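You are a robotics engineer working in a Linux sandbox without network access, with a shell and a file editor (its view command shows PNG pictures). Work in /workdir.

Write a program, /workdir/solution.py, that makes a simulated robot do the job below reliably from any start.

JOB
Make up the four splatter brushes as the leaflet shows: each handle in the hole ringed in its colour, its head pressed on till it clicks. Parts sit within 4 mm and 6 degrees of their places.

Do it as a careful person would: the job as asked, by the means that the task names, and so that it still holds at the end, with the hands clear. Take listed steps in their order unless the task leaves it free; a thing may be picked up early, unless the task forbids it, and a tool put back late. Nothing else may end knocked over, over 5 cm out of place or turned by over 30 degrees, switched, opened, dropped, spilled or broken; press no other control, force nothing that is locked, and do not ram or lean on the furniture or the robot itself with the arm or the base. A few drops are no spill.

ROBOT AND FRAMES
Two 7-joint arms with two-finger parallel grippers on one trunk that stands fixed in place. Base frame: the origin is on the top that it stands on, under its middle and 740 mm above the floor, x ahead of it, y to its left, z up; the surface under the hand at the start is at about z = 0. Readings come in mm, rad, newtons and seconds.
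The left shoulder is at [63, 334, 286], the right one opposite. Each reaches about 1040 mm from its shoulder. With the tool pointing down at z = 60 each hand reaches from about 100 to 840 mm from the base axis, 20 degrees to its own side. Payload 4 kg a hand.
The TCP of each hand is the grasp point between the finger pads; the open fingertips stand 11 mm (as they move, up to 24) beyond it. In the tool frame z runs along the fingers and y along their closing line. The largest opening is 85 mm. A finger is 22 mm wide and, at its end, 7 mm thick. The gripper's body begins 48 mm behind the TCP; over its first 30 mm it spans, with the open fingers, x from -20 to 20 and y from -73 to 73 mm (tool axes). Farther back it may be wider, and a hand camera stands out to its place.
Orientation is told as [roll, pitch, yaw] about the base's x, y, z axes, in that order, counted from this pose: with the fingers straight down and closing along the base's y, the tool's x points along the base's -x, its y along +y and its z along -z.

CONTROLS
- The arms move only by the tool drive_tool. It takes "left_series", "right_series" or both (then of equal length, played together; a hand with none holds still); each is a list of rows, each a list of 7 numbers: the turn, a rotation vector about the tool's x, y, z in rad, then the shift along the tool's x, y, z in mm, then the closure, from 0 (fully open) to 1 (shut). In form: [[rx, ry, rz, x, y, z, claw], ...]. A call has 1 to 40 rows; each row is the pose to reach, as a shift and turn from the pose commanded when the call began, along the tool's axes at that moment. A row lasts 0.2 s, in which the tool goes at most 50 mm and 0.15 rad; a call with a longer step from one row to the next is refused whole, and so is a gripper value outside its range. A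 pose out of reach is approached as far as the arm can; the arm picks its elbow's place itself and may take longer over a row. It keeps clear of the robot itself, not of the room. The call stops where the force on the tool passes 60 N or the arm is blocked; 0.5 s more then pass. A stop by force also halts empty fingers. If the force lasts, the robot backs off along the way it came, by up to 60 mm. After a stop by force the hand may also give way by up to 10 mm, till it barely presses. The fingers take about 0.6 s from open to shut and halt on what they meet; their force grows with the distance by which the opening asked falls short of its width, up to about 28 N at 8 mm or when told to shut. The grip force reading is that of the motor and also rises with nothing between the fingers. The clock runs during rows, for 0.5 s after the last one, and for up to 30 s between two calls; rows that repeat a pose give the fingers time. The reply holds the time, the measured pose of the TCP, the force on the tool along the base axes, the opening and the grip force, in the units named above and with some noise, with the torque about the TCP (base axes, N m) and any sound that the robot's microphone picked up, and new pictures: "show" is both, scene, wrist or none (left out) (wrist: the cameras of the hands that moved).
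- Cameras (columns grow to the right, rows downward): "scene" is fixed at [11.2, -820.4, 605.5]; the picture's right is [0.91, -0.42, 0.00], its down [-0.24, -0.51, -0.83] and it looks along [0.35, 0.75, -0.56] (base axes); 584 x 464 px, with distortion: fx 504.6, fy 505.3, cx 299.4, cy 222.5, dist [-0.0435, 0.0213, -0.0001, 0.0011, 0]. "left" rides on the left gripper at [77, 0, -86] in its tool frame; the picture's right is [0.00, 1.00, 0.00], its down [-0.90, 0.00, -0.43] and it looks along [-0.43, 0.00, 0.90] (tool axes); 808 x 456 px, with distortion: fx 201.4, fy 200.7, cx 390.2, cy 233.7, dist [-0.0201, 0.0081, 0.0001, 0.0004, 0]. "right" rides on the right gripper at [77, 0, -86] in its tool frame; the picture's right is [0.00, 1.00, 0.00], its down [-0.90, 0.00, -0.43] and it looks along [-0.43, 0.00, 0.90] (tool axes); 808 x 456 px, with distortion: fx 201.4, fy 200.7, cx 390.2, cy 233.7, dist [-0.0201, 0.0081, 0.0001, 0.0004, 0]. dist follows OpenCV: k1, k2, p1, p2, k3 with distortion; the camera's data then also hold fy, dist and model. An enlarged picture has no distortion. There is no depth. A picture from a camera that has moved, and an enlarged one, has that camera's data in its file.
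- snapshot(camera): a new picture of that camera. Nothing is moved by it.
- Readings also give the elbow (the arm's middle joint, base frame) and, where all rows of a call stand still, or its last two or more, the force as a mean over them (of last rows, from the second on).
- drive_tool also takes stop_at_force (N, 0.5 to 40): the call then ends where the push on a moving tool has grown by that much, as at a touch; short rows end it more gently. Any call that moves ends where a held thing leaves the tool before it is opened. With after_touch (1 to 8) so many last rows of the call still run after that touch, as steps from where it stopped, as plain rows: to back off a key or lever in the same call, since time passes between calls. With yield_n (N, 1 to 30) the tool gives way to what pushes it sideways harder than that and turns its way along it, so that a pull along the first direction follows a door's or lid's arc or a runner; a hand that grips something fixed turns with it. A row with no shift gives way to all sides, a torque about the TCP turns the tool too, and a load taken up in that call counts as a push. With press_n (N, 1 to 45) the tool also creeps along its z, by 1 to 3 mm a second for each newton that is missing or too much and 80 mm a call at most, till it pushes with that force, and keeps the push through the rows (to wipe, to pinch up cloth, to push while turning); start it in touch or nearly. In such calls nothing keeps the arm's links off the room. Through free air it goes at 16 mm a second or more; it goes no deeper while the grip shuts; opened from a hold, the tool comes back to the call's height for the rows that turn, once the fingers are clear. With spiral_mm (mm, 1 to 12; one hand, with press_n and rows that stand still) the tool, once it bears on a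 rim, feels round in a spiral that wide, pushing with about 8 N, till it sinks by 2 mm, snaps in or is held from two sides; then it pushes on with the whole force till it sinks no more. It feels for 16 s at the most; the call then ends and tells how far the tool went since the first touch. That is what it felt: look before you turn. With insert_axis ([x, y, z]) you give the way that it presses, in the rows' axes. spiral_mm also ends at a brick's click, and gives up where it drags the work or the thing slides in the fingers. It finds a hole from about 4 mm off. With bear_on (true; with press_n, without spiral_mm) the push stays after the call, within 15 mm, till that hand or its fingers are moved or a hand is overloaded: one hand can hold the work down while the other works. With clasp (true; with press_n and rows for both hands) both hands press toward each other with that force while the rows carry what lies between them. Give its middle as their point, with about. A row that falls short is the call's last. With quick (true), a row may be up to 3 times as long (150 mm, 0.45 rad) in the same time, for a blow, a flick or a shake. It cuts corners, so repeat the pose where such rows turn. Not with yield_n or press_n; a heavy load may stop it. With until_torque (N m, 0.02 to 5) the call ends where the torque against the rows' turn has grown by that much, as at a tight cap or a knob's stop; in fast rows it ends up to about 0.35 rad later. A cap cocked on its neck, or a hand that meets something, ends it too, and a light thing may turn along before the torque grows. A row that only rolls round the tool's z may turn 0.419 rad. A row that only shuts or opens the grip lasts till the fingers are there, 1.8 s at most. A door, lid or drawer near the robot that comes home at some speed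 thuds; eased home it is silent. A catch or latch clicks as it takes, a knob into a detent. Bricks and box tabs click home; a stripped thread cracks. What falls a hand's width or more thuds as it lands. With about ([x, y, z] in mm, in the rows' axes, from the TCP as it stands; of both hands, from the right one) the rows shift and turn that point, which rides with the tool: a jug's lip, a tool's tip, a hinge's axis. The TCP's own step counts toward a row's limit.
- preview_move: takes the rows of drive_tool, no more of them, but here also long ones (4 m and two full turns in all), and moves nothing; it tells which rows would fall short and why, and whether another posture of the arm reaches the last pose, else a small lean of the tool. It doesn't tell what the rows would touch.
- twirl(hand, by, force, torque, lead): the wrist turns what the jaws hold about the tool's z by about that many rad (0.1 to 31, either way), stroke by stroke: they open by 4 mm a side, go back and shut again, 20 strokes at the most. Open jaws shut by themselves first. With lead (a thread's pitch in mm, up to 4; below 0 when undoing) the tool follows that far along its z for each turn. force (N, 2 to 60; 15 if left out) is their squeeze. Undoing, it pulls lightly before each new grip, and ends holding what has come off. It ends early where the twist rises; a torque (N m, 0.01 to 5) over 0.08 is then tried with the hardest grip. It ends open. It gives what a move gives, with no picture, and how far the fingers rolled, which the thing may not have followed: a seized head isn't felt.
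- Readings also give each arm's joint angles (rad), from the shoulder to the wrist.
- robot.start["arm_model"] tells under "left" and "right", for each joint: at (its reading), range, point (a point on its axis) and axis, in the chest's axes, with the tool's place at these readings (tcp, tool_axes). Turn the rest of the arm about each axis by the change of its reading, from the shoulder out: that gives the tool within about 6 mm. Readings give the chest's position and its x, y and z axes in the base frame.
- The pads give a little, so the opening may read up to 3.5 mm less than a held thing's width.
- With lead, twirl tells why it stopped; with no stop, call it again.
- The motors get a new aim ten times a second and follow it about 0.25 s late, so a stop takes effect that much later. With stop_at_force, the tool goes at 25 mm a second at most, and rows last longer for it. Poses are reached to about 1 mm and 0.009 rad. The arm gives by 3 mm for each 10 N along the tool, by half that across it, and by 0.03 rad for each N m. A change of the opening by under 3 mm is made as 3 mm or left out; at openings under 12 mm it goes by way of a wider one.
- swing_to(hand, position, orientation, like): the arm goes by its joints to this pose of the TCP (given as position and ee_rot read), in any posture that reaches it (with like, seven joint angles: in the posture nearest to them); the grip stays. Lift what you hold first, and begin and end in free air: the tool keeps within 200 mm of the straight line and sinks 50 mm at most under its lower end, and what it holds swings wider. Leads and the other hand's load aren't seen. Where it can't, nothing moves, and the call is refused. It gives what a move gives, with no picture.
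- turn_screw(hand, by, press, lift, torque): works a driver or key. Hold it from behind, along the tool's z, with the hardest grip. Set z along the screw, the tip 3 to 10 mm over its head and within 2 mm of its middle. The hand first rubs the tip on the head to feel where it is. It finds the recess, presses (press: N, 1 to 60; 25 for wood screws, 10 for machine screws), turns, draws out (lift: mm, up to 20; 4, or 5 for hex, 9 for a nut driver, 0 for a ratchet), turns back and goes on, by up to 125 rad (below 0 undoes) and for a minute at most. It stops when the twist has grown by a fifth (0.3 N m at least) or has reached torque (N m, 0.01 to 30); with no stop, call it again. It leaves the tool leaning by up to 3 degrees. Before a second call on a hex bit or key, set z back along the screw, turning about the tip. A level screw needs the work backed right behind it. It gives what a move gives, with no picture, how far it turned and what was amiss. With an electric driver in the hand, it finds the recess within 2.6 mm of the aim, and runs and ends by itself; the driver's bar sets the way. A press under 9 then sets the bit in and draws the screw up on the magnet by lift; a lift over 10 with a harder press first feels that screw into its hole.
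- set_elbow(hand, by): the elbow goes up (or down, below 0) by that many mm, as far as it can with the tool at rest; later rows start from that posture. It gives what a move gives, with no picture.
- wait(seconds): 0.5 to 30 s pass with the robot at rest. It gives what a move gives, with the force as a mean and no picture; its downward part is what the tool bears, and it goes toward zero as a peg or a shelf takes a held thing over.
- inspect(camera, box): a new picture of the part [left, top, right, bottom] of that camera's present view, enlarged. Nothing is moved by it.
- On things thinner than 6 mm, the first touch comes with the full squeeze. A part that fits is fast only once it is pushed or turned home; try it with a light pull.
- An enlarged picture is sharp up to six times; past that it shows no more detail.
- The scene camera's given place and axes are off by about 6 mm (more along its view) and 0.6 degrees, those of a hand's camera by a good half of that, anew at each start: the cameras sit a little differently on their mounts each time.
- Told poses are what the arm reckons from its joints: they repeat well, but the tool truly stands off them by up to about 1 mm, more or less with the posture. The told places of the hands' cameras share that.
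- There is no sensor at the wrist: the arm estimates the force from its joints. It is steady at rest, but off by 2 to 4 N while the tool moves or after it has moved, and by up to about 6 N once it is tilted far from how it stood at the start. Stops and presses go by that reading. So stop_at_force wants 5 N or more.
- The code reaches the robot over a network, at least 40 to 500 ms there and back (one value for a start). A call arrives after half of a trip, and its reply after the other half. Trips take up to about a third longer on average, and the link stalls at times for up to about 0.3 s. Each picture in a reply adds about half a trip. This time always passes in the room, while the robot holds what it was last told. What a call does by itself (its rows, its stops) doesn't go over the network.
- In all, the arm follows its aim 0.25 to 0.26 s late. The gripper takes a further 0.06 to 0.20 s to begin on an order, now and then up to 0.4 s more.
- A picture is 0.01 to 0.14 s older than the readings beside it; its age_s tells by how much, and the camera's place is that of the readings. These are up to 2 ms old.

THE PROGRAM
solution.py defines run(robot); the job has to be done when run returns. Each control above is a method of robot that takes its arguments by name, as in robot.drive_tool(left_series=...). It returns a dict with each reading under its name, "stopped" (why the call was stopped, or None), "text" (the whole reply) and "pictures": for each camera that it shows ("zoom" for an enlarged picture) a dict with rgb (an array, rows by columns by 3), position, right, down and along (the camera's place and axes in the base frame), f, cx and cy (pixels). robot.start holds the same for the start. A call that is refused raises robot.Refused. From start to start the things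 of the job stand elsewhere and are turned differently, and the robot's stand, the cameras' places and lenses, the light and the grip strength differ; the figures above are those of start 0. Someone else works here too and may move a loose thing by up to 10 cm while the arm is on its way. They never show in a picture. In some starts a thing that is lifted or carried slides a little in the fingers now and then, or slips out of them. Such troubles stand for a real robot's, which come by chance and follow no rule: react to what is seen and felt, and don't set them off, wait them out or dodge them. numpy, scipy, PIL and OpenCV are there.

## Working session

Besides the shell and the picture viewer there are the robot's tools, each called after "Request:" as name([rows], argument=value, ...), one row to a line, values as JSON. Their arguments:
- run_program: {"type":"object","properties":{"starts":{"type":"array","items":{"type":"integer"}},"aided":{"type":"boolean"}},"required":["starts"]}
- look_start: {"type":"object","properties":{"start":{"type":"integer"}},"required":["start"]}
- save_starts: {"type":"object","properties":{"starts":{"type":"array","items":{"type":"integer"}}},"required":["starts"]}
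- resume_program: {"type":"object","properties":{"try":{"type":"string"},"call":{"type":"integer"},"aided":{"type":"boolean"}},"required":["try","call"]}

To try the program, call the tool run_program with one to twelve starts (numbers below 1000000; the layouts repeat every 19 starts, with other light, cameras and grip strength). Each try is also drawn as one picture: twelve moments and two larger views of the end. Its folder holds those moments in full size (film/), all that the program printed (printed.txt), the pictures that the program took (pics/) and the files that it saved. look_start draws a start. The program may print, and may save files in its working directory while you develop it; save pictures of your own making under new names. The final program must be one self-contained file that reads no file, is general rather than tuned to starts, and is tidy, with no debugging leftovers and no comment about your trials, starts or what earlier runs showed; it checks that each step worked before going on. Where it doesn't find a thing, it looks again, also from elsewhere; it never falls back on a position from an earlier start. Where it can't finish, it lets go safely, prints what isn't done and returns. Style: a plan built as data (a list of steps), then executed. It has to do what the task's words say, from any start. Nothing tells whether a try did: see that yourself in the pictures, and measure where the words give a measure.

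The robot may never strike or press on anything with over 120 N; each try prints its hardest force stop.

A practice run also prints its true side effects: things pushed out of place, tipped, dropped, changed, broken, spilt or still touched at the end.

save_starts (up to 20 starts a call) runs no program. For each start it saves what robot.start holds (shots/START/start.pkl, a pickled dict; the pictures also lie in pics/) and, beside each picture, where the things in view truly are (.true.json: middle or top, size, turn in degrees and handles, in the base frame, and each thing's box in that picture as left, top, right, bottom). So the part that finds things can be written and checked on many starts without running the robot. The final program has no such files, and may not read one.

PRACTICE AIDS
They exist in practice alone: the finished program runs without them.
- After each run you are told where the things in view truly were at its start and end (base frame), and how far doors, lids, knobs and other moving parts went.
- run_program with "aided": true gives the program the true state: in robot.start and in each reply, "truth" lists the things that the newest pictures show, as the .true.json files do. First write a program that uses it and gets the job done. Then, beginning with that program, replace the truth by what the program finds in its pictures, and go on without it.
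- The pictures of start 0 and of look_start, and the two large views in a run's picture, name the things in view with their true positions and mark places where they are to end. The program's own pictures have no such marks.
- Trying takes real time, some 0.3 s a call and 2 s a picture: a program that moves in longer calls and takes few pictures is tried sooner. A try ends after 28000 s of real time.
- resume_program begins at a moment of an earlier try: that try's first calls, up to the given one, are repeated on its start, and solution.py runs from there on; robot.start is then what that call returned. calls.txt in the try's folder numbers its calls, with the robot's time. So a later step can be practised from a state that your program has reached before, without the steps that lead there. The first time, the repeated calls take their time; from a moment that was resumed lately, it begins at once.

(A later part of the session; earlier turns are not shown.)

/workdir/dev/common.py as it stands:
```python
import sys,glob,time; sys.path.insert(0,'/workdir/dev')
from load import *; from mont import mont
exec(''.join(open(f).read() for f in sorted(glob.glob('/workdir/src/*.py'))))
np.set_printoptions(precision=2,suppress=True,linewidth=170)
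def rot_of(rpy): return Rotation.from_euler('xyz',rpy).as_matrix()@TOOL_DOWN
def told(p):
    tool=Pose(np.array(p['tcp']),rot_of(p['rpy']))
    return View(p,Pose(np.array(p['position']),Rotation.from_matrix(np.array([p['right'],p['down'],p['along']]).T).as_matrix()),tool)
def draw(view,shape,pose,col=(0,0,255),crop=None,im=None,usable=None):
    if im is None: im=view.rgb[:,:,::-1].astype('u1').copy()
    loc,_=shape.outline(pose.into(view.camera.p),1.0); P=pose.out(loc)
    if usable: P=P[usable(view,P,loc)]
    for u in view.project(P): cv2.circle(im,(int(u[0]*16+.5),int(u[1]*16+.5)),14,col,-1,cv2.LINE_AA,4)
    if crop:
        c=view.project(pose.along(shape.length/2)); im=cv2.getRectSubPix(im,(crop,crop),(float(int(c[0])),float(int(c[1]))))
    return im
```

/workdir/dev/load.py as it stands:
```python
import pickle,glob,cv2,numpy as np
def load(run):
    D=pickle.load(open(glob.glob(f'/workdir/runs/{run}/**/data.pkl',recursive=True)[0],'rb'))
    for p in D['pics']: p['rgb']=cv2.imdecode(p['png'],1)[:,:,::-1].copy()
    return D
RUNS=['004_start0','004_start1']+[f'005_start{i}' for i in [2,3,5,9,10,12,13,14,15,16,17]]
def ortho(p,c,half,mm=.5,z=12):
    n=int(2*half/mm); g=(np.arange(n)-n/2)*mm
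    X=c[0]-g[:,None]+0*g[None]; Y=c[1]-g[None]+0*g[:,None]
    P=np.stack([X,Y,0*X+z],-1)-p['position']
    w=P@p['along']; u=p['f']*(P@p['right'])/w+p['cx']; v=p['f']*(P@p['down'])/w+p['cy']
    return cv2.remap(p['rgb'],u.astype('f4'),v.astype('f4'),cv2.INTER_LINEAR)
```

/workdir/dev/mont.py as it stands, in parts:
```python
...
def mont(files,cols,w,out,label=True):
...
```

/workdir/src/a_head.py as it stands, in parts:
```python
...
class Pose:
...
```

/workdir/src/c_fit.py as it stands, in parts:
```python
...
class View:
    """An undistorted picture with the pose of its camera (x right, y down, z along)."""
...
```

Request:
run_program(starts=[0,1,3], aided=true)

```text
start 0: the program ran to its end; ended at 205 s after 78 calls; force stops 0; side effects: none; picture: runs/014_start0/film.png
truly, at the start (base frame, mm): brush stand middle [359.0, -95.0, 26.0], turned 77.0 degrees; red brush handle middle [415.0, 154.0, 25.0], turned 158.0 degrees; blue brush handle middle [318.0, 192.0, 25.0], turned 158.0 degrees; black brush handle middle [463.0, 135.0, 25.0], turned 158.0 degrees; yellow brush handle middle [366.0, 173.0, 25.0], turned 158.0 degrees; flat brush head middle [316.0, -303.0, 7.0], turned -123.0 degrees; stencil brush head middle [388.0, -374.0, 17.0], turned 150.0 degrees; fan brush head middle [497.0, -367.0, 13.0], turned 83.0 degrees; round brush head middle [316.0, -464.0, 7.0], turned 139.0 degrees; brush head board middle [405.0, -382.0, 9.0], turned -64.0 degrees; brush leaflet middle [652.0, -36.0, 133.0], turned -93.0 degrees; handle board middle [390.0, 163.0, 13.0], turned -112.0 degrees
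truly, at the end (base frame, mm): brush stand middle [359.0, -95.0, 26.0], turned 77.0 degrees; red brush handle middle [415.0, 154.0, 25.0], turned 158.0 degrees; blue brush handle middle [318.0, 192.0, 25.0], turned 158.0 degrees; black brush handle middle [463.0, 135.0, 25.0], turned 158.0 degrees; yellow brush handle middle [366.0, 173.0, 25.0], turned 158.0 degrees; flat brush head middle [316.0, -303.0, 7.0], turned -123.0 degrees; stencil brush head middle [388.0, -374.0, 17.0], turned 150.0 degrees; fan brush head middle [497.0, -367.0, 13.0], turned 83.0 degrees; round brush head middle [316.0, -464.0, 7.0], turned 139.0 degrees; brush head board middle [405.0, -382.0, 9.0], turned -64.0 degrees; pink silk middle [113.0, 659.0, 17.0], its own corners [[138.0, 721.0, 0.0], [152.0, 591.0, 0.0], [43.0, 559.0, 0.0], [46.0, 772.0, 2.0]], 43% lying open
left cal done 43.5 0.907354124
right cal done 135.3 1.686859807
done 204.2 2.410421004

start 1: the program ran to its end; ended at 257 s after 91 calls; force stops 0; side effects: none; picture: runs/014_start1/film.png
truly, at the start (base frame, mm): brush stand middle [200.0, 101.0, 26.0], turned 126.0 degrees; red brush handle middle [292.0, 386.0, 25.0], turned 158.0 degrees; blue brush handle middle [196.0, 425.0, 25.0], turned 158.0 degrees; black brush handle middle [341.0, 367.0, 25.0], turned 158.0 degrees; yellow brush handle middle [244.0, 406.0, 25.0], turned 158.0 degrees; flat brush head middle [198.0, -88.0, 10.0], turned -152.0 degrees; stencil brush head middle [252.0, -232.0, 17.0], turned -57.0 degrees; fan brush head middle [200.0, -174.0, 13.0], turned -39.0 degrees; round brush head middle [414.0, -214.0, 7.0], turned -168.0 degrees; brush leaflet middle [549.0, 13.0, 133.0], turned -88.0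 degrees; brush head board middle [285.0, -182.0, 9.0], turned -98.0 degrees; handle board middle [267.0, 396.0, 13.0], turned -112.0 degrees
truly, at the end (base frame, mm): brush stand middle [200.0, 101.0, 26.0], turned 126.0 degrees; red brush handle middle [292.0, 386.0, 25.0], turned 158.0 degrees; blue brush handle middle [196.0, 425.0, 25.0], turned 158.0 degrees; black brush handle middle [341.0, 367.0, 25.0], turned 158.0 degrees; yellow brush handle middle [244.0, 406.0, 25.0], turned 158.0 degrees; flat brush head middle [198.0, -88.0, 10.0], turned -152.0 degrees; stencil brush head middle [252.0, -232.0, 17.0], turned -57.0 degrees; fan brush head middle [200.0, -174.0, 13.0], turned -39.0 degrees; round brush head middle [414.0, -214.0, 7.0], turned -168.0 degrees; brush head board middle [285.0, -182.0, 9.0], turned -98.0 degrees; brush leaflet middle [549.0, 13.0, 133.0], turned -88.0 degrees
left cal done 63.4 0.915989911
right cal done 179.5 2.365678276
done 256.0 3.264529623

start 3: the program ran to its end; ended at 215 s after 88 calls; force stops 0; side effects: none; picture: runs/014_start3/film.png
truly, at the start (base frame, mm): brush stand middle [302.0, 90.0, 26.0], turned -144.0 degrees; red brush handle middle [446.0, 369.0, 25.0], turned -169.0 degrees; blue brush handle middle [344.0, 349.0, 25.0], turned -169.0 degrees; black brush handle middle [497.0, 378.0, 25.0], turned -169.0 degrees; yellow brush handle middle [395.0, 359.0, 25.0], turned -169.0 degrees; flat brush head middle [406.0, -64.0, 9.0], turned -81.0 degrees; stencil brush head middle [388.0, -130.0, 17.0], turned -135.0 degrees; fan brush head middle [458.0, -111.0, 15.0], turned -179.0 degrees; round brush head middle [283.0, -180.0, 10.0], turned -40.0 degrees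; handle board middle [420.0, 363.0, 13.0], turned -79.0 degrees; brush head board middle [385.0, -155.0, 9.0], turned -90.0 degrees; brush leaflet middle [655.0, 31.0, 133.0], turned -88.0 degrees
truly, at the end (base frame, mm): brush stand middle [302.0, 90.0, 26.0], turned -144.0 degrees; red brush handle middle [446.0, 369.0, 25.0], turned -169.0 degrees; blue brush handle middle [344.0, 349.0, 25.0], turned -169.0 degrees; black brush handle middle [497.0, 378.0, 25.0], turned -169.0 degrees; yellow brush handle middle [395.0, 359.0, 25.0], turned -169.0 degrees; flat brush head middle [406.0, -64.0, 9.0], turned -81.0 degrees; stencil brush head middle [388.0, -130.0, 17.0], turned -135.0 degrees; fan brush head middle [458.0, -111.0, 15.0], turned -179.0 degrees; round brush head middle [283.0, -180.0, 10.0], turned -40.0 degrees; brush head board middle [385.0, -155.0, 9.0], turned -90.0 degrees; brush leaflet middle [655.0, 31.0, 133.0], turned -88.0 degrees
left cal done 58.1 0.88709008
right cal done 137.4 1.663385371
done 214.8 2.752748031
```

```bash
cd /workdir && cat >> dev/common.py <<'E'
def load2(run):
    D=load(run)
    for p in D['pics']: p['view']=View(p,Pose(*p['camera']),Pose(*p['tool']))
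    return D
def bgr(v): return v.rgb[:,:,::-1].astype('u1').copy()
E
cd dev && python - <<'E'
from common import *
D=load2('014_start1')
ims=[bgr(p['view']) for p in D['pics'] if p['tag']=='survey']+[bgr(p['view']) for p in D['pics'] if p['tag']=='cal' and p['hand']=='right']+[bgr(p['view']) for p in D['pics'] if p['tag'] in('fan','black')]
mont(ims,3,520,'/workdir/view/m.png')
E
cat /workdir/runs/014_start0/calls.txt | head -50 | tr '\n' ';'
```

```text
1 0.8 s drive_tool;2 2.1 s drive_tool;3 5.0 s swing_to;4 7.3 s swing_to;5 9.9 s swing_to;6 10.1 s inspect;7 12.2 s swing_to;8 14.3 s swing_to;9 14.4 s inspect;10 17.4 s swing_to;11 17.5 s inspect;12 24.6 s swing_to;13 24.7 s inspect;14 31.7 s swing_to;15 31.8 s inspect;16 36.0 s swing_to;17 36.2 s inspect;18 43.5 s swing_to;19 43.7 s inspect;20 47.1 s swing_to;21 47.3 s inspect;22 54.2 s swing_to;23 54.3 s inspect;24 61.2 s swing_to;25 61.4 s inspect;26 63.3 s swing_to;27 63.5 s inspect;28 70.5 s swing_to;29 70.6 s inspect;30 77.4 s swing_to;31 77.6 s inspect;32 80.2 s swing_to;33 82.7 s swing_to;34 87.0 s swing_to;35 91.3 s swing_to;36 95.7 s swing_to;37 100.0 s swing_to;38 100.2 s inspect;39 102.4 s swing_to;40 104.5 s swing_to;41 104.7 s inspect;42 107.1 s swing_to;43 109.2 s swing_to;44 109.4 s inspect;45 116.4 s swing_to;46 116.5 s inspect;47 123.5 s swing_to;48 123.6 s inspect;49 127.9 s swing_to;50 128.0 s inspect;
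```

View /workdir/view/m.png

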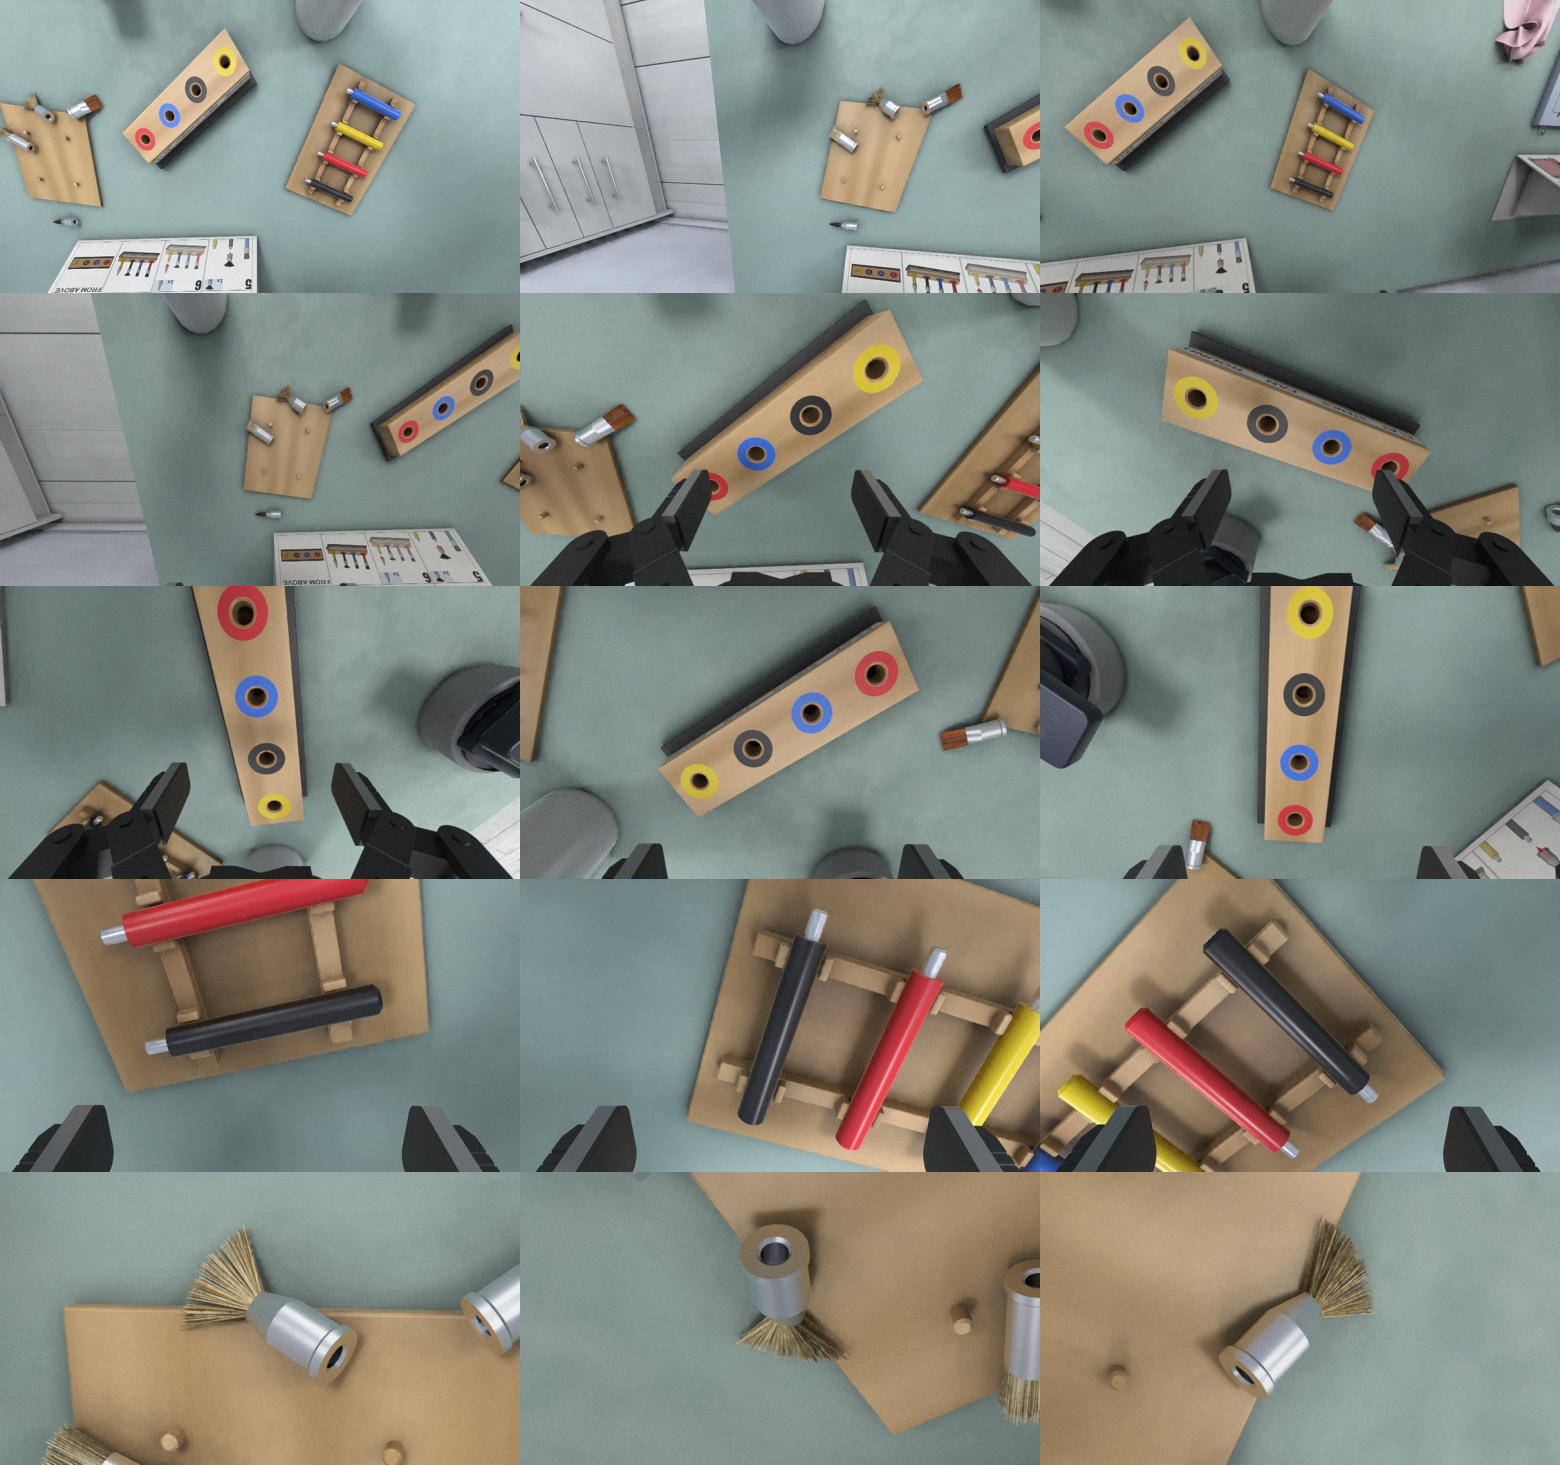

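Request:
run_program(starts=[2,4,5,6,7,8,9,10], aided=true)

```text
start 2: the program ran to its end; ended at 195 s after 82 calls; force stops 0; side effects: none; picture: runs/015_start2/film.png
truly, at the start (base frame, mm): brush stand middle [296.0, 37.0, 26.0], turned 162.0 degrees; red brush handle middle [422.0, 378.0, 25.0], turned 174.0 degrees; blue brush handle middle [318.0, 388.0, 25.0], turned 174.0 degrees; black brush handle middle [473.0, 373.0, 25.0], turned 174.0 degrees; yellow brush handle middle [370.0, 383.0, 25.0], turned 174.0 degrees; flat brush head middle [384.0, -228.0, 13.0], turned 58.0 degrees; stencil brush head middle [307.0, -102.0, 17.0], turned 63.0 degrees; fan brush head middle [314.0, -173.0, 14.0], turned -102.0 degrees; round brush head middle [488.0, -142.0, 9.0], turned -49.0 degrees; handle board middle [395.0, 380.0, 13.0], turned -96.0 degrees; brush head board middle [385.0, -155.0, 9.0], turned -90.0 degrees; brush leaflet middle [633.0, 88.0, 133.0], turned -89.0 degrees
truly, at the end (base frame, mm): brush stand middle [296.0, 37.0, 26.0], turned 162.0 degrees; red brush handle middle [422.0, 378.0, 25.0], turned 174.0 degrees; blue brush handle middle [318.0, 388.0, 25.0], turned 174.0 degrees; black brush handle middle [473.0, 373.0, 25.0], turned 174.0 degrees; yellow brush handle middle [370.0, 383.0, 25.0], turned 174.0 degrees; flat brush head middle [384.0, -228.0, 13.0], turned 58.0 degrees; stencil brush head middle [307.0, -102.0, 17.0], turned 63.0 degrees; fan brush head middle [314.0, -173.0, 14.0], turned -102.0 degrees; round brush head middle [488.0, -142.0, 9.0], turned -49.0 degrees; brush head board middle [385.0, -155.0, 9.0], turned -90.0 degrees; brush leaflet middle [633.0, 88.0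, 133.0], turned -89.0 degrees
left cal done 43.1 0.703858437
right cal done 123.5 1.260201715
done 194.7 1.905554825

start 4: the program ran to its end; ended at 206 s after 85 calls; force stops 0; side effects: none; picture: runs/015_start4/film.png
truly, at the start (base frame, mm): brush stand middle [387.0, 33.0, 26.0], turned 39.0 degrees; red brush handle middle [385.0, 298.0, 25.0], turned 168.0 degrees; blue brush handle middle [284.0, 321.0, 25.0], turned 168.0 degrees; black brush handle middle [436.0, 287.0, 25.0], turned 168.0 degrees; yellow brush handle middle [335.0, 310.0, 25.0], turned 168.0 degrees; flat brush head middle [311.0, -187.0, 15.0], turned 10.0 degrees; stencil brush head middle [427.0, -163.0, 14.0], turned 73.0 degrees; fan brush head middle [439.0, -311.0, 15.0], turned -139.0 degrees; round brush head middle [383.0, -204.0, 15.0], turned 113.0 degrees; handle board middle [359.0, 304.0, 13.0], turned -102.0 degrees; brush leaflet middle [640.0, 27.0, 133.0], turned -89.0 degrees; brush head board middle [377.0, -243.0, 9.0], turned -101.0 degrees
truly, at the end (base frame, mm): brush stand middle [387.0, 33.0, 26.0], turned 39.0 degrees; red brush handle middle [385.0, 298.0, 25.0], turned 168.0 degrees; blue brush handle middle [284.0, 321.0, 25.0], turned 168.0 degrees; black brush handle middle [436.0, 287.0, 25.0], turned 168.0 degrees; yellow brush handle middle [335.0, 310.0, 25.0], turned 168.0 degrees; flat brush head middle [311.0, -187.0, 15.0], turned 10.0 degrees; stencil brush head middle [427.0, -163.0, 14.0], turned 73.0 degrees; fan brush head middle [439.0, -311.0, 15.0], turned -139.0 degrees; round brush head middle [383.0, -204.0, 15.0], turned 113.0 degrees; brush head board middle [377.0, -243.0, 9.0], turned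 -101.0 degrees; brush leaflet middle [640.0, 27.0, 133.0], turned -89.0 degrees
left cal done 47.4 0.711210683
right cal done 128.2 1.285602281
done 205.7 2.125071842

start 5: the program ran to its end; ended at 214 s after 78 calls; force stops 0; side effects: none; picture: runs/015_start5/film.png
truly, at the start (base frame, mm): brush stand middle [227.0, 22.0, 26.0], turned 26.0 degrees; red brush handle middle [386.0, 246.0, 25.0], turned 162.0 degrees; blue brush handle middle [287.0, 277.0, 25.0], turned 162.0 degrees; black brush handle middle [436.0, 230.0, 25.0], turned 162.0 degrees; yellow brush handle middle [337.0, 261.0, 25.0], turned 162.0 degrees; flat brush head middle [297.0, -403.0, 14.0], turned -32.0 degrees; stencil brush head middle [319.0, -272.0, 17.0], turned 119.0 degrees; fan brush head middle [425.0, -330.0, 13.0], turned 41.0 degrees; round brush head middle [248.0, -293.0, 12.0], turned -122.0 degrees; brush leaflet middle [575.0, -103.0, 133.0], turned -88.0 degrees; handle board middle [361.0, 253.0, 13.0], turned -108.0 degrees; brush head board middle [337.0, -344.0, 9.0], turned -93.0 degrees
truly, at the end (base frame, mm): brush stand middle [227.0, 22.0, 26.0], turned 26.0 degrees; red brush handle middle [386.0, 246.0, 25.0], turned 162.0 degrees; blue brush handle middle [287.0, 277.0, 25.0], turned 162.0 degrees; black brush handle middle [436.0, 230.0, 25.0], turned 162.0 degrees; yellow brush handle middle [337.0, 261.0, 25.0], turned 162.0 degrees; flat brush head middle [297.0, -403.0, 14.0], turned -32.0 degrees; stencil brush head middle [319.0, -272.0, 17.0], turned 119.0 degrees; fan brush head middle [425.0, -330.0, 13.0], turned 41.0 degrees; round brush head middle [248.0, -293.0, 12.0], turned -122.0 degrees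; brush head board middle [337.0, -344.0, 9.0], turned -93.0 degrees; brush leaflet middle [575.0, -103.0, 133.0], turned -88.0 degrees
left cal done 50.4 0.729880801
right cal done 139.6 1.326848043
done 212.9 2.029433089

start 6: the program ran to its end; ended at 187 s after 79 calls; force stops 0; side effects: none; picture: runs/015_start6/film.png
truly, at the start (base frame, mm): brush stand middle [323.0, -8.0, 26.0], turned 78.0 degrees; red brush handle middle [434.0, 277.0, 25.0], turned 174.0 degrees; blue brush handle middle [330.0, 288.0, 25.0], turned 174.0 degrees; black brush handle middle [485.0, 271.0, 25.0], turned 174.0 degrees; yellow brush handle middle [382.0, 282.0, 25.0], turned 174.0 degrees; flat brush head middle [323.0, -302.0, 15.0], turned 154.0 degrees; stencil brush head middle [398.0, -242.0, 17.0], turned 161.0 degrees; fan brush head middle [385.0, -296.0, 15.0], turned 99.0 degrees; round brush head middle [419.0, -366.0, 7.0], turned 92.0 degrees; handle board middle [407.0, 279.0, 13.0], turned -97.0 degrees; brush leaflet middle [615.0, -90.0, 133.0], turned -80.0 degrees; brush head board middle [385.0, -255.0, 9.0], turned -90.0 degrees
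truly, at the end (base frame, mm): brush stand middle [323.0, -8.0, 26.0], turned 78.0 degrees; red brush handle middle [434.0, 277.0, 25.0], turned 174.0 degrees; blue brush handle middle [330.0, 288.0, 25.0], turned 174.0 degrees; black brush handle middle [485.0, 271.0, 25.0], turned 174.0 degrees; yellow brush handle middle [382.0, 282.0, 25.0], turned 174.0 degrees; flat brush head middle [323.0, -302.0, 15.0], turned 154.0 degrees; stencil brush head middle [398.0, -242.0, 17.0], turned 161.0 degrees; fan brush head middle [385.0, -296.0, 15.0], turned 99.0 degrees; round brush head middle [419.0, -366.0, 7.0], turned 92.0 degrees; brush head board middle [385.0, -255.0, 9.0], turned -90.0 degrees; brush leaflet middle [615.0, -90.0, 133.0], turned -80.0 degrees
left cal done 43.6 0.713001497
right cal done 123.0 1.301287324
done 187.2 1.880696545

start 7: the program ran to its end; ended at 210 s after 76 calls; force stops 0; side effects: none; picture: runs/015_start7/film.png
truly, at the start (base frame, mm): brush stand middle [342.0, 4.0, 26.0], turned -178.0 degrees; red brush handle middle [401.0, 252.0, 25.0], turned 175.0 degrees; blue brush handle middle [298.0, 261.0, 25.0], turned 175.0 degrees; black brush handle middle [453.0, 247.0, 25.0], turned 175.0 degrees; yellow brush handle middle [350.0, 257.0, 25.0], turned 175.0 degrees; flat brush head middle [354.0, -213.0, 9.0], turned -57.0 degrees; stencil brush head middle [466.0, -304.0, 17.0], turned -120.0 degrees; fan brush head middle [322.0, -322.0, 14.0], turned -60.0 degrees; round brush head middle [334.0, -417.0, 7.0], turned -105.0 degrees; brush head board middle [387.0, -291.0, 9.0], turned -71.0 degrees; handle board middle [375.0, 254.0, 13.0], turned -95.0 degrees; brush leaflet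 middle [627.0, -79.0, 133.0], turned -88.0 degrees
truly, at the end (base frame, mm): brush stand middle [342.0, 4.0, 26.0], turned -178.0 degrees; red brush handle middle [401.0, 252.0, 25.0], turned 175.0 degrees; blue brush handle middle [298.0, 261.0, 25.0], turned 175.0 degrees; black brush handle middle [453.0, 247.0, 25.0], turned 175.0 degrees; yellow brush handle middle [350.0, 257.0, 25.0], turned 175.0 degrees; flat brush head middle [354.0, -213.0, 9.0], turned -57.0 degrees; stencil brush head middle [466.0, -304.0, 17.0], turned -120.0 degrees; fan brush head middle [322.0, -322.0, 14.0], turned -60.0 degrees; round brush head middle [334.0, -417.0, 7.0], turned -105.0 degrees; brush head board middle [387.0, -291.0, 9.0], turned -71.0 degrees; pink silk middle [113.0, 709.0, 17.0], its own corners [[138.0, 771.0, 0.0], [152.0, 641.0, 0.0], [43.0, 609.0, 0.0], [46.0, 822.0, 2.0]], 43% lying open; brush leaflet middle [627.0, -79.0, 133.0], turned -88.0 degrees
left cal done 44.2 0.709882725
right cal done 141.1 1.308049469
done 209.5 1.825269956

start 8: the program ran to its end; ended at 204 s after 80 calls; force stops 0; side effects: none; picture: runs/015_start8/film.png
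truly, at the start (base frame, mm): brush stand middle [274.0, -45.0, 26.0], turned 179.0 degrees; red brush handle middle [402.0, 205.0, 25.0], turned 157.0 degrees; blue brush handle middle [306.0, 246.0, 25.0], turned 157.0 degrees; black brush handle middle [450.0, 184.0, 25.0], turned 157.0 degrees; yellow brush handle middle [354.0, 225.0, 25.0], turned 157.0 degrees; flat brush head middle [306.0, -311.0, 15.0], turned 130.0 degrees; stencil brush head middle [433.0, -172.0, 9.0], turned 146.0 degrees; fan brush head middle [412.0, -291.0, 15.0], turned 152.0 degrees; round brush head middle [213.0, -366.0, 7.0], turned -18.0 degrees; handle board middle [377.0, 215.0, 13.0], turned -113.0 degrees; brush leaflet middle [572.0, -169.0, 133.0], turned -88.0 degrees; brush head board middle [342.0, -305.0, 9.0], turned -91.0 degrees
truly, at the end (base frame, mm): brush stand middle [274.0, -45.0, 26.0], turned 179.0 degrees; red brush handle middle [402.0, 205.0, 25.0], turned 157.0 degrees; blue brush handle middle [306.0, 246.0, 25.0], turned 157.0 degrees; black brush handle middle [450.0, 184.0, 25.0], turned 157.0 degrees; yellow brush handle middle [354.0, 225.0, 25.0], turned 157.0 degrees; flat brush head middle [306.0, -311.0, 15.0], turned 130.0 degrees; stencil brush head middle [433.0, -172.0, 9.0], turned 146.0 degrees; fan brush head middle [412.0, -291.0, 15.0], turned 152.0 degrees; round brush head middle [213.0, -366.0, 7.0], turned -18.0 degrees; brush head board middle [342.0, -305.0, 9.0], turned -91.0 degrees; brush leaflet middle [572.0, -169.0, 133.0], turned -88.0 degrees
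left cal done 44.0 0.748845441
right cal done 130.8 1.342338251
done 203.4 2.261139363

start 9: the program ran to its end; ended at 223 s after 79 calls; force stops 0; side effects: none; picture: runs/015_start9/film.png
truly, at the start (base frame, mm): brush stand middle [248.0, -10.0, 26.0], turned -131.0 degrees; red brush handle middle [334.0, 280.0, 25.0], turned 167.0 degrees; blue brush handle middle [232.0, 303.0, 25.0], turned 167.0 degrees; black brush handle middle [384.0, 268.0, 25.0], turned 167.0 degrees; yellow brush handle middle [283.0, 291.0, 25.0], turned 167.0 degrees; flat brush head middle [384.0, -172.0, 7.0], turned 46.0 degrees; stencil brush head middle [187.0, -181.0, 14.0], turned 149.0 degrees; fan brush head middle [258.0, -178.0, 15.0], turned 21.0 degrees; round brush head middle [192.0, -245.0, 12.0], turned 100.0 degrees; brush leaflet middle [539.0, -59.0, 133.0], turned -90.0 degrees; brush head board middle [281.0, -242.0, 9.0], turned -92.0 degrees; handle board middle [308.0, 285.0, 13.0], turned -103.0 degrees
truly, at the end (base frame, mm): brush stand middle [248.0, -10.0, 26.0], turned -131.0 degrees; red brush handle middle [334.0, 280.0, 25.0], turned 167.0 degrees; blue brush handle middle [232.0, 303.0, 25.0], turned 167.0 degrees; black brush handle middle [384.0, 268.0, 25.0], turned 167.0 degrees; yellow brush handle middle [283.0, 291.0, 25.0], turned 167.0 degrees; flat brush head middle [384.0, -172.0, 7.0], turned 46.0 degrees; stencil brush head middle [187.0, -181.0, 14.0], turned 149.0 degrees; fan brush head middle [258.0, -178.0, 15.0], turned 21.0 degrees; round brush head middle [192.0, -245.0, 12.0], turned 100.0 degrees; brush head board middle [281.0, -242.0, 9.0], turned -92.0 degrees; brush leaflet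 middle [539.0, -59.0, 133.0], turned -90.0 degrees
left cal done 52.6 0.710640461
right cal done 147.1 1.349645801
done 221.8 2.17282593

start 10: the program ran to its end; ended at 206 s after 82 calls; force stops 0; side effects: none; picture: runs/015_start10/film.png
truly, at the start (base frame, mm): brush stand middle [263.0, 93.0, 26.0], turned -165.0 degrees; red brush handle middle [415.0, 298.0, 25.0], turned 162.0 degrees; blue brush handle middle [317.0, 331.0, 25.0], turned 162.0 degrees; black brush handle middle [465.0, 282.0, 25.0], turned 162.0 degrees; yellow brush handle middle [366.0, 315.0, 25.0], turned 162.0 degrees; flat brush head middle [410.0, -146.0, 14.0], turned 170.0 degrees; stencil brush head middle [483.0, -184.0, 9.0], turned -82.0 degrees; fan brush head middle [299.0, -238.0, 13.0], turned -67.0 degrees; round brush head middle [372.0, -91.0, 7.0], turned -97.0 degrees; handle board middle [390.0, 306.0, 13.0], turned -108.0 degrees; brush leaflet middle [642.0, 65.0, 133.0], turned -87.0 degrees; brush head board middle [385.0, -205.0, 9.0], turned -90.0 degrees
truly, at the end (base frame, mm): brush stand middle [263.0, 93.0, 26.0], turned -165.0 degrees; red brush handle middle [415.0, 298.0, 25.0], turned 162.0 degrees; blue brush handle middle [317.0, 331.0, 25.0], turned 162.0 degrees; black brush handle middle [465.0, 282.0, 25.0], turned 162.0 degrees; yellow brush handle middle [366.0, 315.0, 25.0], turned 162.0 degrees; flat brush head middle [410.0, -146.0, 14.0], turned 170.0 degrees; stencil brush head middle [483.0, -184.0, 9.0], turned -82.0 degrees; fan brush head middle [299.0, -238.0, 13.0], turned -67.0 degrees; round brush head middle [372.0, -91.0, 7.0], turned -97.0 degrees; brush head board middle [385.0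, -205.0, 9.0], turned -90.0 degrees; brush leaflet middle [642.0, 65.0, 133.0], turned -87.0 degrees; handle board middle [390.0, 306.0, 13.0], turned -108.0 degrees
left cal done 59.2 0.710792149
right cal done 138.3 1.287603424
done 205.6 2.046994578
```

Request:
run_program(starts=[11,12,13,14,15,16,17,18], aided=true)

```text
start 11: the program ran to its end; ended at 213 s after 77 calls; force stops 0; side effects: none; picture: runs/016_start11/film.png
truly, at the start (base frame, mm): brush stand middle [312.0, -110.0, 26.0], turned -173.0 degrees; red brush handle middle [378.0, 185.0, 25.0], turned -178.0 degrees; blue brush handle middle [274.0, 181.0, 25.0], turned -178.0 degrees; black brush handle middle [430.0, 187.0, 25.0], turned -178.0 degrees; yellow brush handle middle [326.0, 183.0, 25.0], turned -178.0 degrees; flat brush head middle [278.0, -324.0, 15.0], turned -7.0 degrees; stencil brush head middle [203.0, -361.0, 9.0], turned -9.0 degrees; fan brush head middle [332.0, -366.0, 15.0], turned -49.0 degrees; round brush head middle [396.0, -310.0, 15.0], turned 30.0 degrees; brush head board middle [331.0, -374.0, 9.0], turned -99.0 degrees; brush leaflet middle [589.0, -108.0, 133.0], turned -92.0 degrees; handle board middle [351.0, 183.0, 13.0], turned -88.0 degrees
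truly, at the end (base frame, mm): brush stand middle [312.0, -110.0, 26.0], turned -173.0 degrees; red brush handle middle [378.0, 185.0, 25.0], turned -178.0 degrees; blue brush handle middle [274.0, 181.0, 25.0], turned -178.0 degrees; black brush handle middle [430.0, 187.0, 25.0], turned -178.0 degrees; yellow brush handle middle [326.0, 183.0, 25.0], turned -178.0 degrees; flat brush head middle [278.0, -324.0, 15.0], turned -7.0 degrees; stencil brush head middle [203.0, -361.0, 9.0], turned -9.0 degrees; fan brush head middle [332.0, -366.0, 15.0], turned -49.0 degrees; round brush head middle [396.0, -310.0, 15.0], turned 30.0 degrees; brush head board middle [331.0, -374.0, 9.0], turned -99.0 degrees; brush leaflet middle [589.0, -108.0, 133.0], turned -92.0 degrees
left cal done 46.4 0.572535942
right cal done 139.0 1.135794142
done 212.1 1.82060455

start 12: the program ran to its end; ended at 200 s after 77 calls; force stops 0; side effects: none; picture: runs/016_start12/film.png
truly, at the start (base frame, mm): brush stand middle [285.0, -12.0, 26.0], turned -11.0 degrees; red brush handle middle [320.0, 262.0, 25.0], turned 148.0 degrees; blue brush handle middle [232.0, 317.0, 25.0], turned 148.0 degrees; black brush handle middle [365.0, 235.0, 25.0], turned 148.0 degrees; yellow brush handle middle [276.0, 290.0, 25.0], turned 148.0 degrees; flat brush head middle [405.0, -271.0, 15.0], turned 89.0 degrees; stencil brush head middle [313.0, -224.0, 17.0], turned -152.0 degrees; fan brush head middle [321.0, -306.0, 16.0], turned -62.0 degrees; round brush head middle [238.0, -292.0, 11.0], turned 154.0 degrees; brush leaflet middle [592.0, -88.0, 133.0], turned -87.0 degrees; brush head board middle [338.0, -279.0, 9.0], turned -78.0 degrees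; handle board middle [298.0, 276.0, 13.0], turned -122.0 degrees
truly, at the end (base frame, mm): brush stand middle [285.0, -12.0, 26.0], turned -11.0 degrees; red brush handle middle [320.0, 262.0, 25.0], turned 148.0 degrees; blue brush handle middle [232.0, 317.0, 25.0], turned 148.0 degrees; black brush handle middle [365.0, 235.0, 25.0], turned 148.0 degrees; yellow brush handle middle [276.0, 290.0, 25.0], turned 148.0 degrees; flat brush head middle [405.0, -271.0, 15.0], turned 89.0 degrees; stencil brush head middle [313.0, -224.0, 17.0], turned -152.0 degrees; fan brush head middle [321.0, -306.0, 16.0], turned -62.0 degrees; round brush head middle [238.0, -292.0, 11.0], turned 154.0 degrees; brush head board middle [338.0, -279.0, 9.0], turned -78.0 degrees; brush leaflet middle [592.0, -88.0, 133.0], turned -87.0 degrees
left cal done 47.6 0.551065779
right cal done 131.7 1.144433333
done 199.6 1.802033064

start 13: the program ran to its end; ended at 197 s after 76 calls; force stops 0; side effects: none; picture: runs/016_start13/film.png
truly, at the start (base frame, mm): brush stand middle [300.0, -151.0, 26.0], turned 29.0 degrees; red brush handle middle [314.0, 161.0, 25.0], turned -179.0 degrees; blue brush handle middle [210.0, 160.0, 25.0], turned -179.0 degrees; black brush handle middle [366.0, 161.0, 25.0], turned -179.0 degrees; yellow brush handle middle [262.0, 160.0, 25.0], turned -179.0 degrees; flat brush head middle [376.0, -371.0, 7.0], turned -11.0 degrees; stencil brush head middle [290.0, -402.0, 17.0], turned -67.0 degrees; fan brush head middle [319.0, -350.0, 15.0], turned -29.0 degrees; round brush head middle [272.0, -299.0, 15.0], turned 60.0 degrees; brush leaflet middle [564.0, -67.0, 133.0], turned -89.0 degrees; brush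 head board middle [259.0, -354.0, 9.0], turned -93.0 degrees; handle board middle [288.0, 160.0, 13.0], turned -89.0 degrees
truly, at the end (base frame, mm): brush stand middle [300.0, -151.0, 26.0], turned 29.0 degrees; red brush handle middle [314.0, 161.0, 25.0], turned -179.0 degrees; blue brush handle middle [210.0, 160.0, 25.0], turned -179.0 degrees; black brush handle middle [366.0, 161.0, 25.0], turned -179.0 degrees; yellow brush handle middle [262.0, 160.0, 25.0], turned -179.0 degrees; flat brush head middle [376.0, -371.0, 7.0], turned -11.0 degrees; stencil brush head middle [290.0, -402.0, 17.0], turned -67.0 degrees; fan brush head middle [319.0, -350.0, 15.0], turned -29.0 degrees; round brush head middle [272.0, -299.0, 15.0], turned 60.0 degrees; brush head board middle [259.0, -354.0, 9.0], turned -93.0 degrees; brush leaflet middle [564.0, -67.0, 133.0], turned -89.0 degrees
left cal done 41.4 0.613378913
right cal done 131.9 1.256857971
done 196.4 2.13631743

start 14: the program ran to its end; ended at 234 s after 77 calls; force stops 0; side effects: none; picture: runs/016_start14/film.png
truly, at the start (base frame, mm): brush stand middle [301.0, -20.0, 26.0], turned -115.0 degrees; red brush handle middle [371.0, 243.0, 25.0], turned 162.0 degrees; blue brush handle middle [273.0, 276.0, 25.0], turned 162.0 degrees; black brush handle middle [421.0, 227.0, 25.0], turned 162.0 degrees; yellow brush handle middle [322.0, 260.0, 25.0], turned 162.0 degrees; flat brush head middle [457.0, -318.0, 15.0], turned -69.0 degrees; stencil brush head middle [387.0, -375.0, 15.0], turned -58.0 degrees; fan brush head middle [324.0, -224.0, 11.0], turned 68.0 degrees; round brush head middle [307.0, -310.0, 13.0], turned 57.0 degrees; brush leaflet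 middle [640.0, -138.0, 133.0], turned -95.0 degrees; brush head board middle [398.0, -295.0, 9.0], turned -103.0 degrees; handle board middle [346.0, 251.0, 13.0], turned -108.0 degrees
truly, at the end (base frame, mm): brush stand middle [301.0, -20.0, 26.0], turned -115.0 degrees; red brush handle middle [371.0, 243.0, 25.0], turned 162.0 degrees; blue brush handle middle [273.0, 276.0, 25.0], turned 162.0 degrees; black brush handle middle [421.0, 227.0, 25.0], turned 162.0 degrees; yellow brush handle middle [322.0, 260.0, 25.0], turned 162.0 degrees; flat brush head middle [457.0, -318.0, 15.0], turned -69.0 degrees; stencil brush head middle [387.0, -375.0, 15.0], turned -58.0 degrees; fan brush head middle [324.0, -224.0, 11.0], turned 68.0 degrees; round brush head middle [307.0, -310.0, 13.0], turned 57.0 degrees; brush head board middle [398.0, -295.0, 9.0], turned -103.0 degrees; brush leaflet middle [640.0, -138.0, 133.0], turned -95.0 degrees
left cal done 50.4 0.593094004
right cal done 156.3 1.217214043
done 232.7 1.814918125

start 15: the program ran to its end; ended at 208 s after 78 calls; force stops 0; side effects: none; picture: runs/016_start15/film.png
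truly, at the start (base frame, mm): brush stand middle [292.0, 42.0, 26.0], turned -146.0 degrees; red brush handle middle [411.0, 301.0, 25.0], turned 173.0 degrees; blue brush handle middle [307.0, 314.0, 25.0], turned 173.0 degrees; black brush handle middle [462.0, 294.0, 25.0], turned 173.0 degrees; yellow brush handle middle [359.0, 308.0, 25.0], turned 173.0 degrees; flat brush head middle [471.0, -171.0, 7.0], turned 58.0 degrees; stencil brush head middle [381.0, -278.0, 17.0], turned -38.0 degrees; fan brush head middle [280.0, -296.0, 11.0], turned -128.0 degrees; round brush head middle [322.0, -264.0, 15.0], turned -109.0 degrees; brush leaflet middle [618.0, -52.0, 133.0], turned -87.0 degrees; handle board middle [384.0, 304.0, 13.0], turned -97.0 degrees; brush head board middle [381.0, -299.0, 9.0], turned -80.0 degrees
truly, at the end (base frame, mm): brush stand middle [292.0, 42.0, 26.0], turned -146.0 degrees; red brush handle middle [411.0, 301.0, 25.0], turned 173.0 degrees; blue brush handle middle [307.0, 314.0, 25.0], turned 173.0 degrees; black brush handle middle [462.0, 294.0, 25.0], turned 173.0 degrees; yellow brush handle middle [359.0, 308.0, 25.0], turned 173.0 degrees; flat brush head middle [471.0, -171.0, 7.0], turned 58.0 degrees; stencil brush head middle [381.0, -278.0, 17.0], turned -38.0 degrees; fan brush head middle [280.0, -296.0, 11.0], turned -128.0 degrees; round brush head middle [322.0, -264.0, 15.0], turned -109.0 degrees; brush head board middle [381.0, -299.0, 9.0], turned -80.0 degrees; brush leaflet middle [618.0, -52.0, 133.0], turned -87.0 degrees; pink silk middle [113.0, 759.0, 17.0], its own corners [[138.0, 821.0, 0.0], [152.0, 691.0, 0.0], [43.0, 659.0, 0.0], [46.0, 872.0, 2.0]], 43% lying open
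left cal done 48.2 0.602042848
right cal done 135.6 1.182719333
done 207.6 1.886425062

start 16: the program ran to its end; ended at 230 s after 78 calls; force stops 0; side effects: none; picture: runs/016_start16/film.png
truly, at the start (base frame, mm): brush stand middle [405.0, -55.0, 26.0], turned -45.0 degrees; red brush handle middle [419.0, 214.0, 25.0], turned -177.0 degrees; blue brush handle middle [316.0, 207.0, 25.0], turned -177.0 degrees; black brush handle middle [471.0, 217.0, 25.0], turned -177.0 degrees; yellow brush handle middle [367.0, 211.0, 25.0], turned -177.0 degrees; flat brush head middle [299.0, -348.0, 15.0], turned 150.0 degrees; stencil brush head middle [287.0, -283.0, 14.0], turned 131.0 degrees; fan brush head middle [380.0, -273.0, 15.0], turned 158.0 degrees; round brush head middle [466.0, -359.0, 12.0], turned -37.0 degrees; brush head board middle [378.0, -300.0, 9.0], turned -90.0 degrees; handle board middle [393.0, 212.0, 13.0], turned -87.0 degrees; brush leaflet middle [637.0, -90.0, 133.0], turned -91.0 degrees
truly, at the end (base frame, mm): brush stand middle [405.0, -55.0, 26.0], turned -45.0 degrees; red brush handle middle [419.0, 214.0, 25.0], turned -177.0 degrees; blue brush handle middle [316.0, 207.0, 25.0], turned -177.0 degrees; black brush handle middle [471.0, 217.0, 25.0], turned -177.0 degrees; yellow brush handle middle [367.0, 211.0, 25.0], turned -177.0 degrees; flat brush head middle [299.0, -348.0, 15.0], turned 150.0 degrees; stencil brush head middle [287.0, -283.0, 14.0], turned 131.0 degrees; fan brush head middle [380.0, -273.0, 15.0], turned 158.0 degrees; round brush head middle [466.0, -359.0, 12.0], turned -37.0 degrees; brush head board middle [378.0, -300.0, 9.0], turned -90.0 degrees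; brush leaflet middle [637.0, -90.0, 133.0], turned -91.0 degrees; pink silk middle [113.0, 709.0, 17.0], its own corners [[139.0, 771.0, 0.0], [152.0, 641.0, 0.0], [43.0, 609.0, 0.0], [47.0, 822.0, 2.0]], 43% lying open
left cal done 47.3 0.580720997
right cal done 151.7 1.120940795
done 229.2 1.778182856

start 17: the program ran to its end; ended at 206 s after 81 calls; force stops 0; side effects: none; picture: runs/016_start17/film.png
truly, at the start (base frame, mm): brush stand middle [382.0, -104.0, 26.0], turned -98.0 degrees; red brush handle middle [364.0, 192.0, 25.0], turned 168.0 degrees; blue brush handle middle [262.0, 215.0, 25.0], turned 168.0 degrees; black brush handle middle [415.0, 181.0, 25.0], turned 168.0 degrees; yellow brush handle middle [313.0, 203.0, 25.0], turned 168.0 degrees; flat brush head middle [318.0, -370.0, 15.0], turned 101.0 degrees; stencil brush head middle [413.0, -438.0, 16.0], turned -39.0 degrees; fan brush head middle [433.0, -277.0, 7.0], turned 5.0 degrees; round brush head middle [397.0, -350.0, 16.0], turned -69.0 degrees; handle board middle [338.0, 198.0, 13.0], turned -102.0 degrees; brush leaflet middle [613.0, -110.0, 133.0], turned -92.0 degrees; brush head board middle [319.0, -380.0, 9.0], turned -77.0 degrees
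truly, at the end (base frame, mm): brush stand middle [382.0, -104.0, 26.0], turned -98.0 degrees; red brush handle middle [364.0, 192.0, 25.0], turned 168.0 degrees; blue brush handle middle [262.0, 215.0, 25.0], turned 168.0 degrees; black brush handle middle [415.0, 181.0, 25.0], turned 168.0 degrees; yellow brush handle middle [313.0, 203.0, 25.0], turned 168.0 degrees; flat brush head middle [318.0, -370.0, 15.0], turned 101.0 degrees; stencil brush head middle [413.0, -438.0, 16.0], turned -39.0 degrees; fan brush head middle [433.0, -277.0, 7.0], turned 5.0 degrees; round brush head middle [397.0, -350.0, 16.0], turned -69.0 degrees; brush head board middle [319.0, -380.0, 9.0], turned -77.0 degrees; brush leaflet middle [613.0, -110.0, 133.0], turned -92.0 degrees
left cal done 43.1 0.582629016
right cal done 129.7 1.163911515
done 205.1 1.894553522

start 18: the program ran to its end; ended at 209 s after 77 calls; force stops 0; side effects: none; picture: runs/016_start18/film.png
truly, at the start (base frame, mm): brush stand middle [337.0, -56.0, 26.0], turned 45.0 degrees; red brush handle middle [416.0, 251.0, 25.0], turned 174.0 degrees; blue brush handle middle [312.0, 263.0, 25.0], turned 174.0 degrees; black brush handle middle [467.0, 246.0, 25.0], turned 174.0 degrees; yellow brush handle middle [364.0, 257.0, 25.0], turned 174.0 degrees; flat brush head middle [442.0, -391.0, 7.0], turned 88.0 degrees; stencil brush head middle [245.0, -311.0, 9.0], turned -93.0 degrees; fan brush head middle [490.0, -294.0, 11.0], turned 122.0 degrees; round brush head middle [341.0, -309.0, 15.0], turned -149.0 degrees; brush head board middle [391.0, -288.0, 9.0], turned -90.0 degrees; brush leaflet middle [645.0, 47.0, 133.0], turned -86.0 degrees; handle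 board middle [389.0, 254.0, 13.0], turned -96.0 degrees
truly, at the end (base frame, mm): brush stand middle [337.0, -56.0, 26.0], turned 45.0 degrees; red brush handle middle [416.0, 251.0, 25.0], turned 174.0 degrees; blue brush handle middle [312.0, 263.0, 25.0], turned 174.0 degrees; black brush handle middle [467.0, 246.0, 25.0], turned 174.0 degrees; yellow brush handle middle [364.0, 257.0, 25.0], turned 174.0 degrees; flat brush head middle [442.0, -391.0, 7.0], turned 88.0 degrees; stencil brush head middle [245.0, -311.0, 9.0], turned -93.0 degrees; fan brush head middle [490.0, -294.0, 11.0], turned 122.0 degrees; round brush head middle [341.0, -309.0, 15.0], turned -149.0 degrees; brush head board middle [391.0, -288.0, 9.0], turned -90.0 degrees; pink silk middle [113.0, 709.0, 17.0], its own corners [[138.0, 771.0, 0.0], [152.0, 641.0, 0.0], [43.0, 609.0, 0.0], [46.0, 822.0, 2.0]], 43% lying open
left cal done 43.6 0.614687643
right cal done 138.7 1.204177055
done 208.3 1.888879565
```

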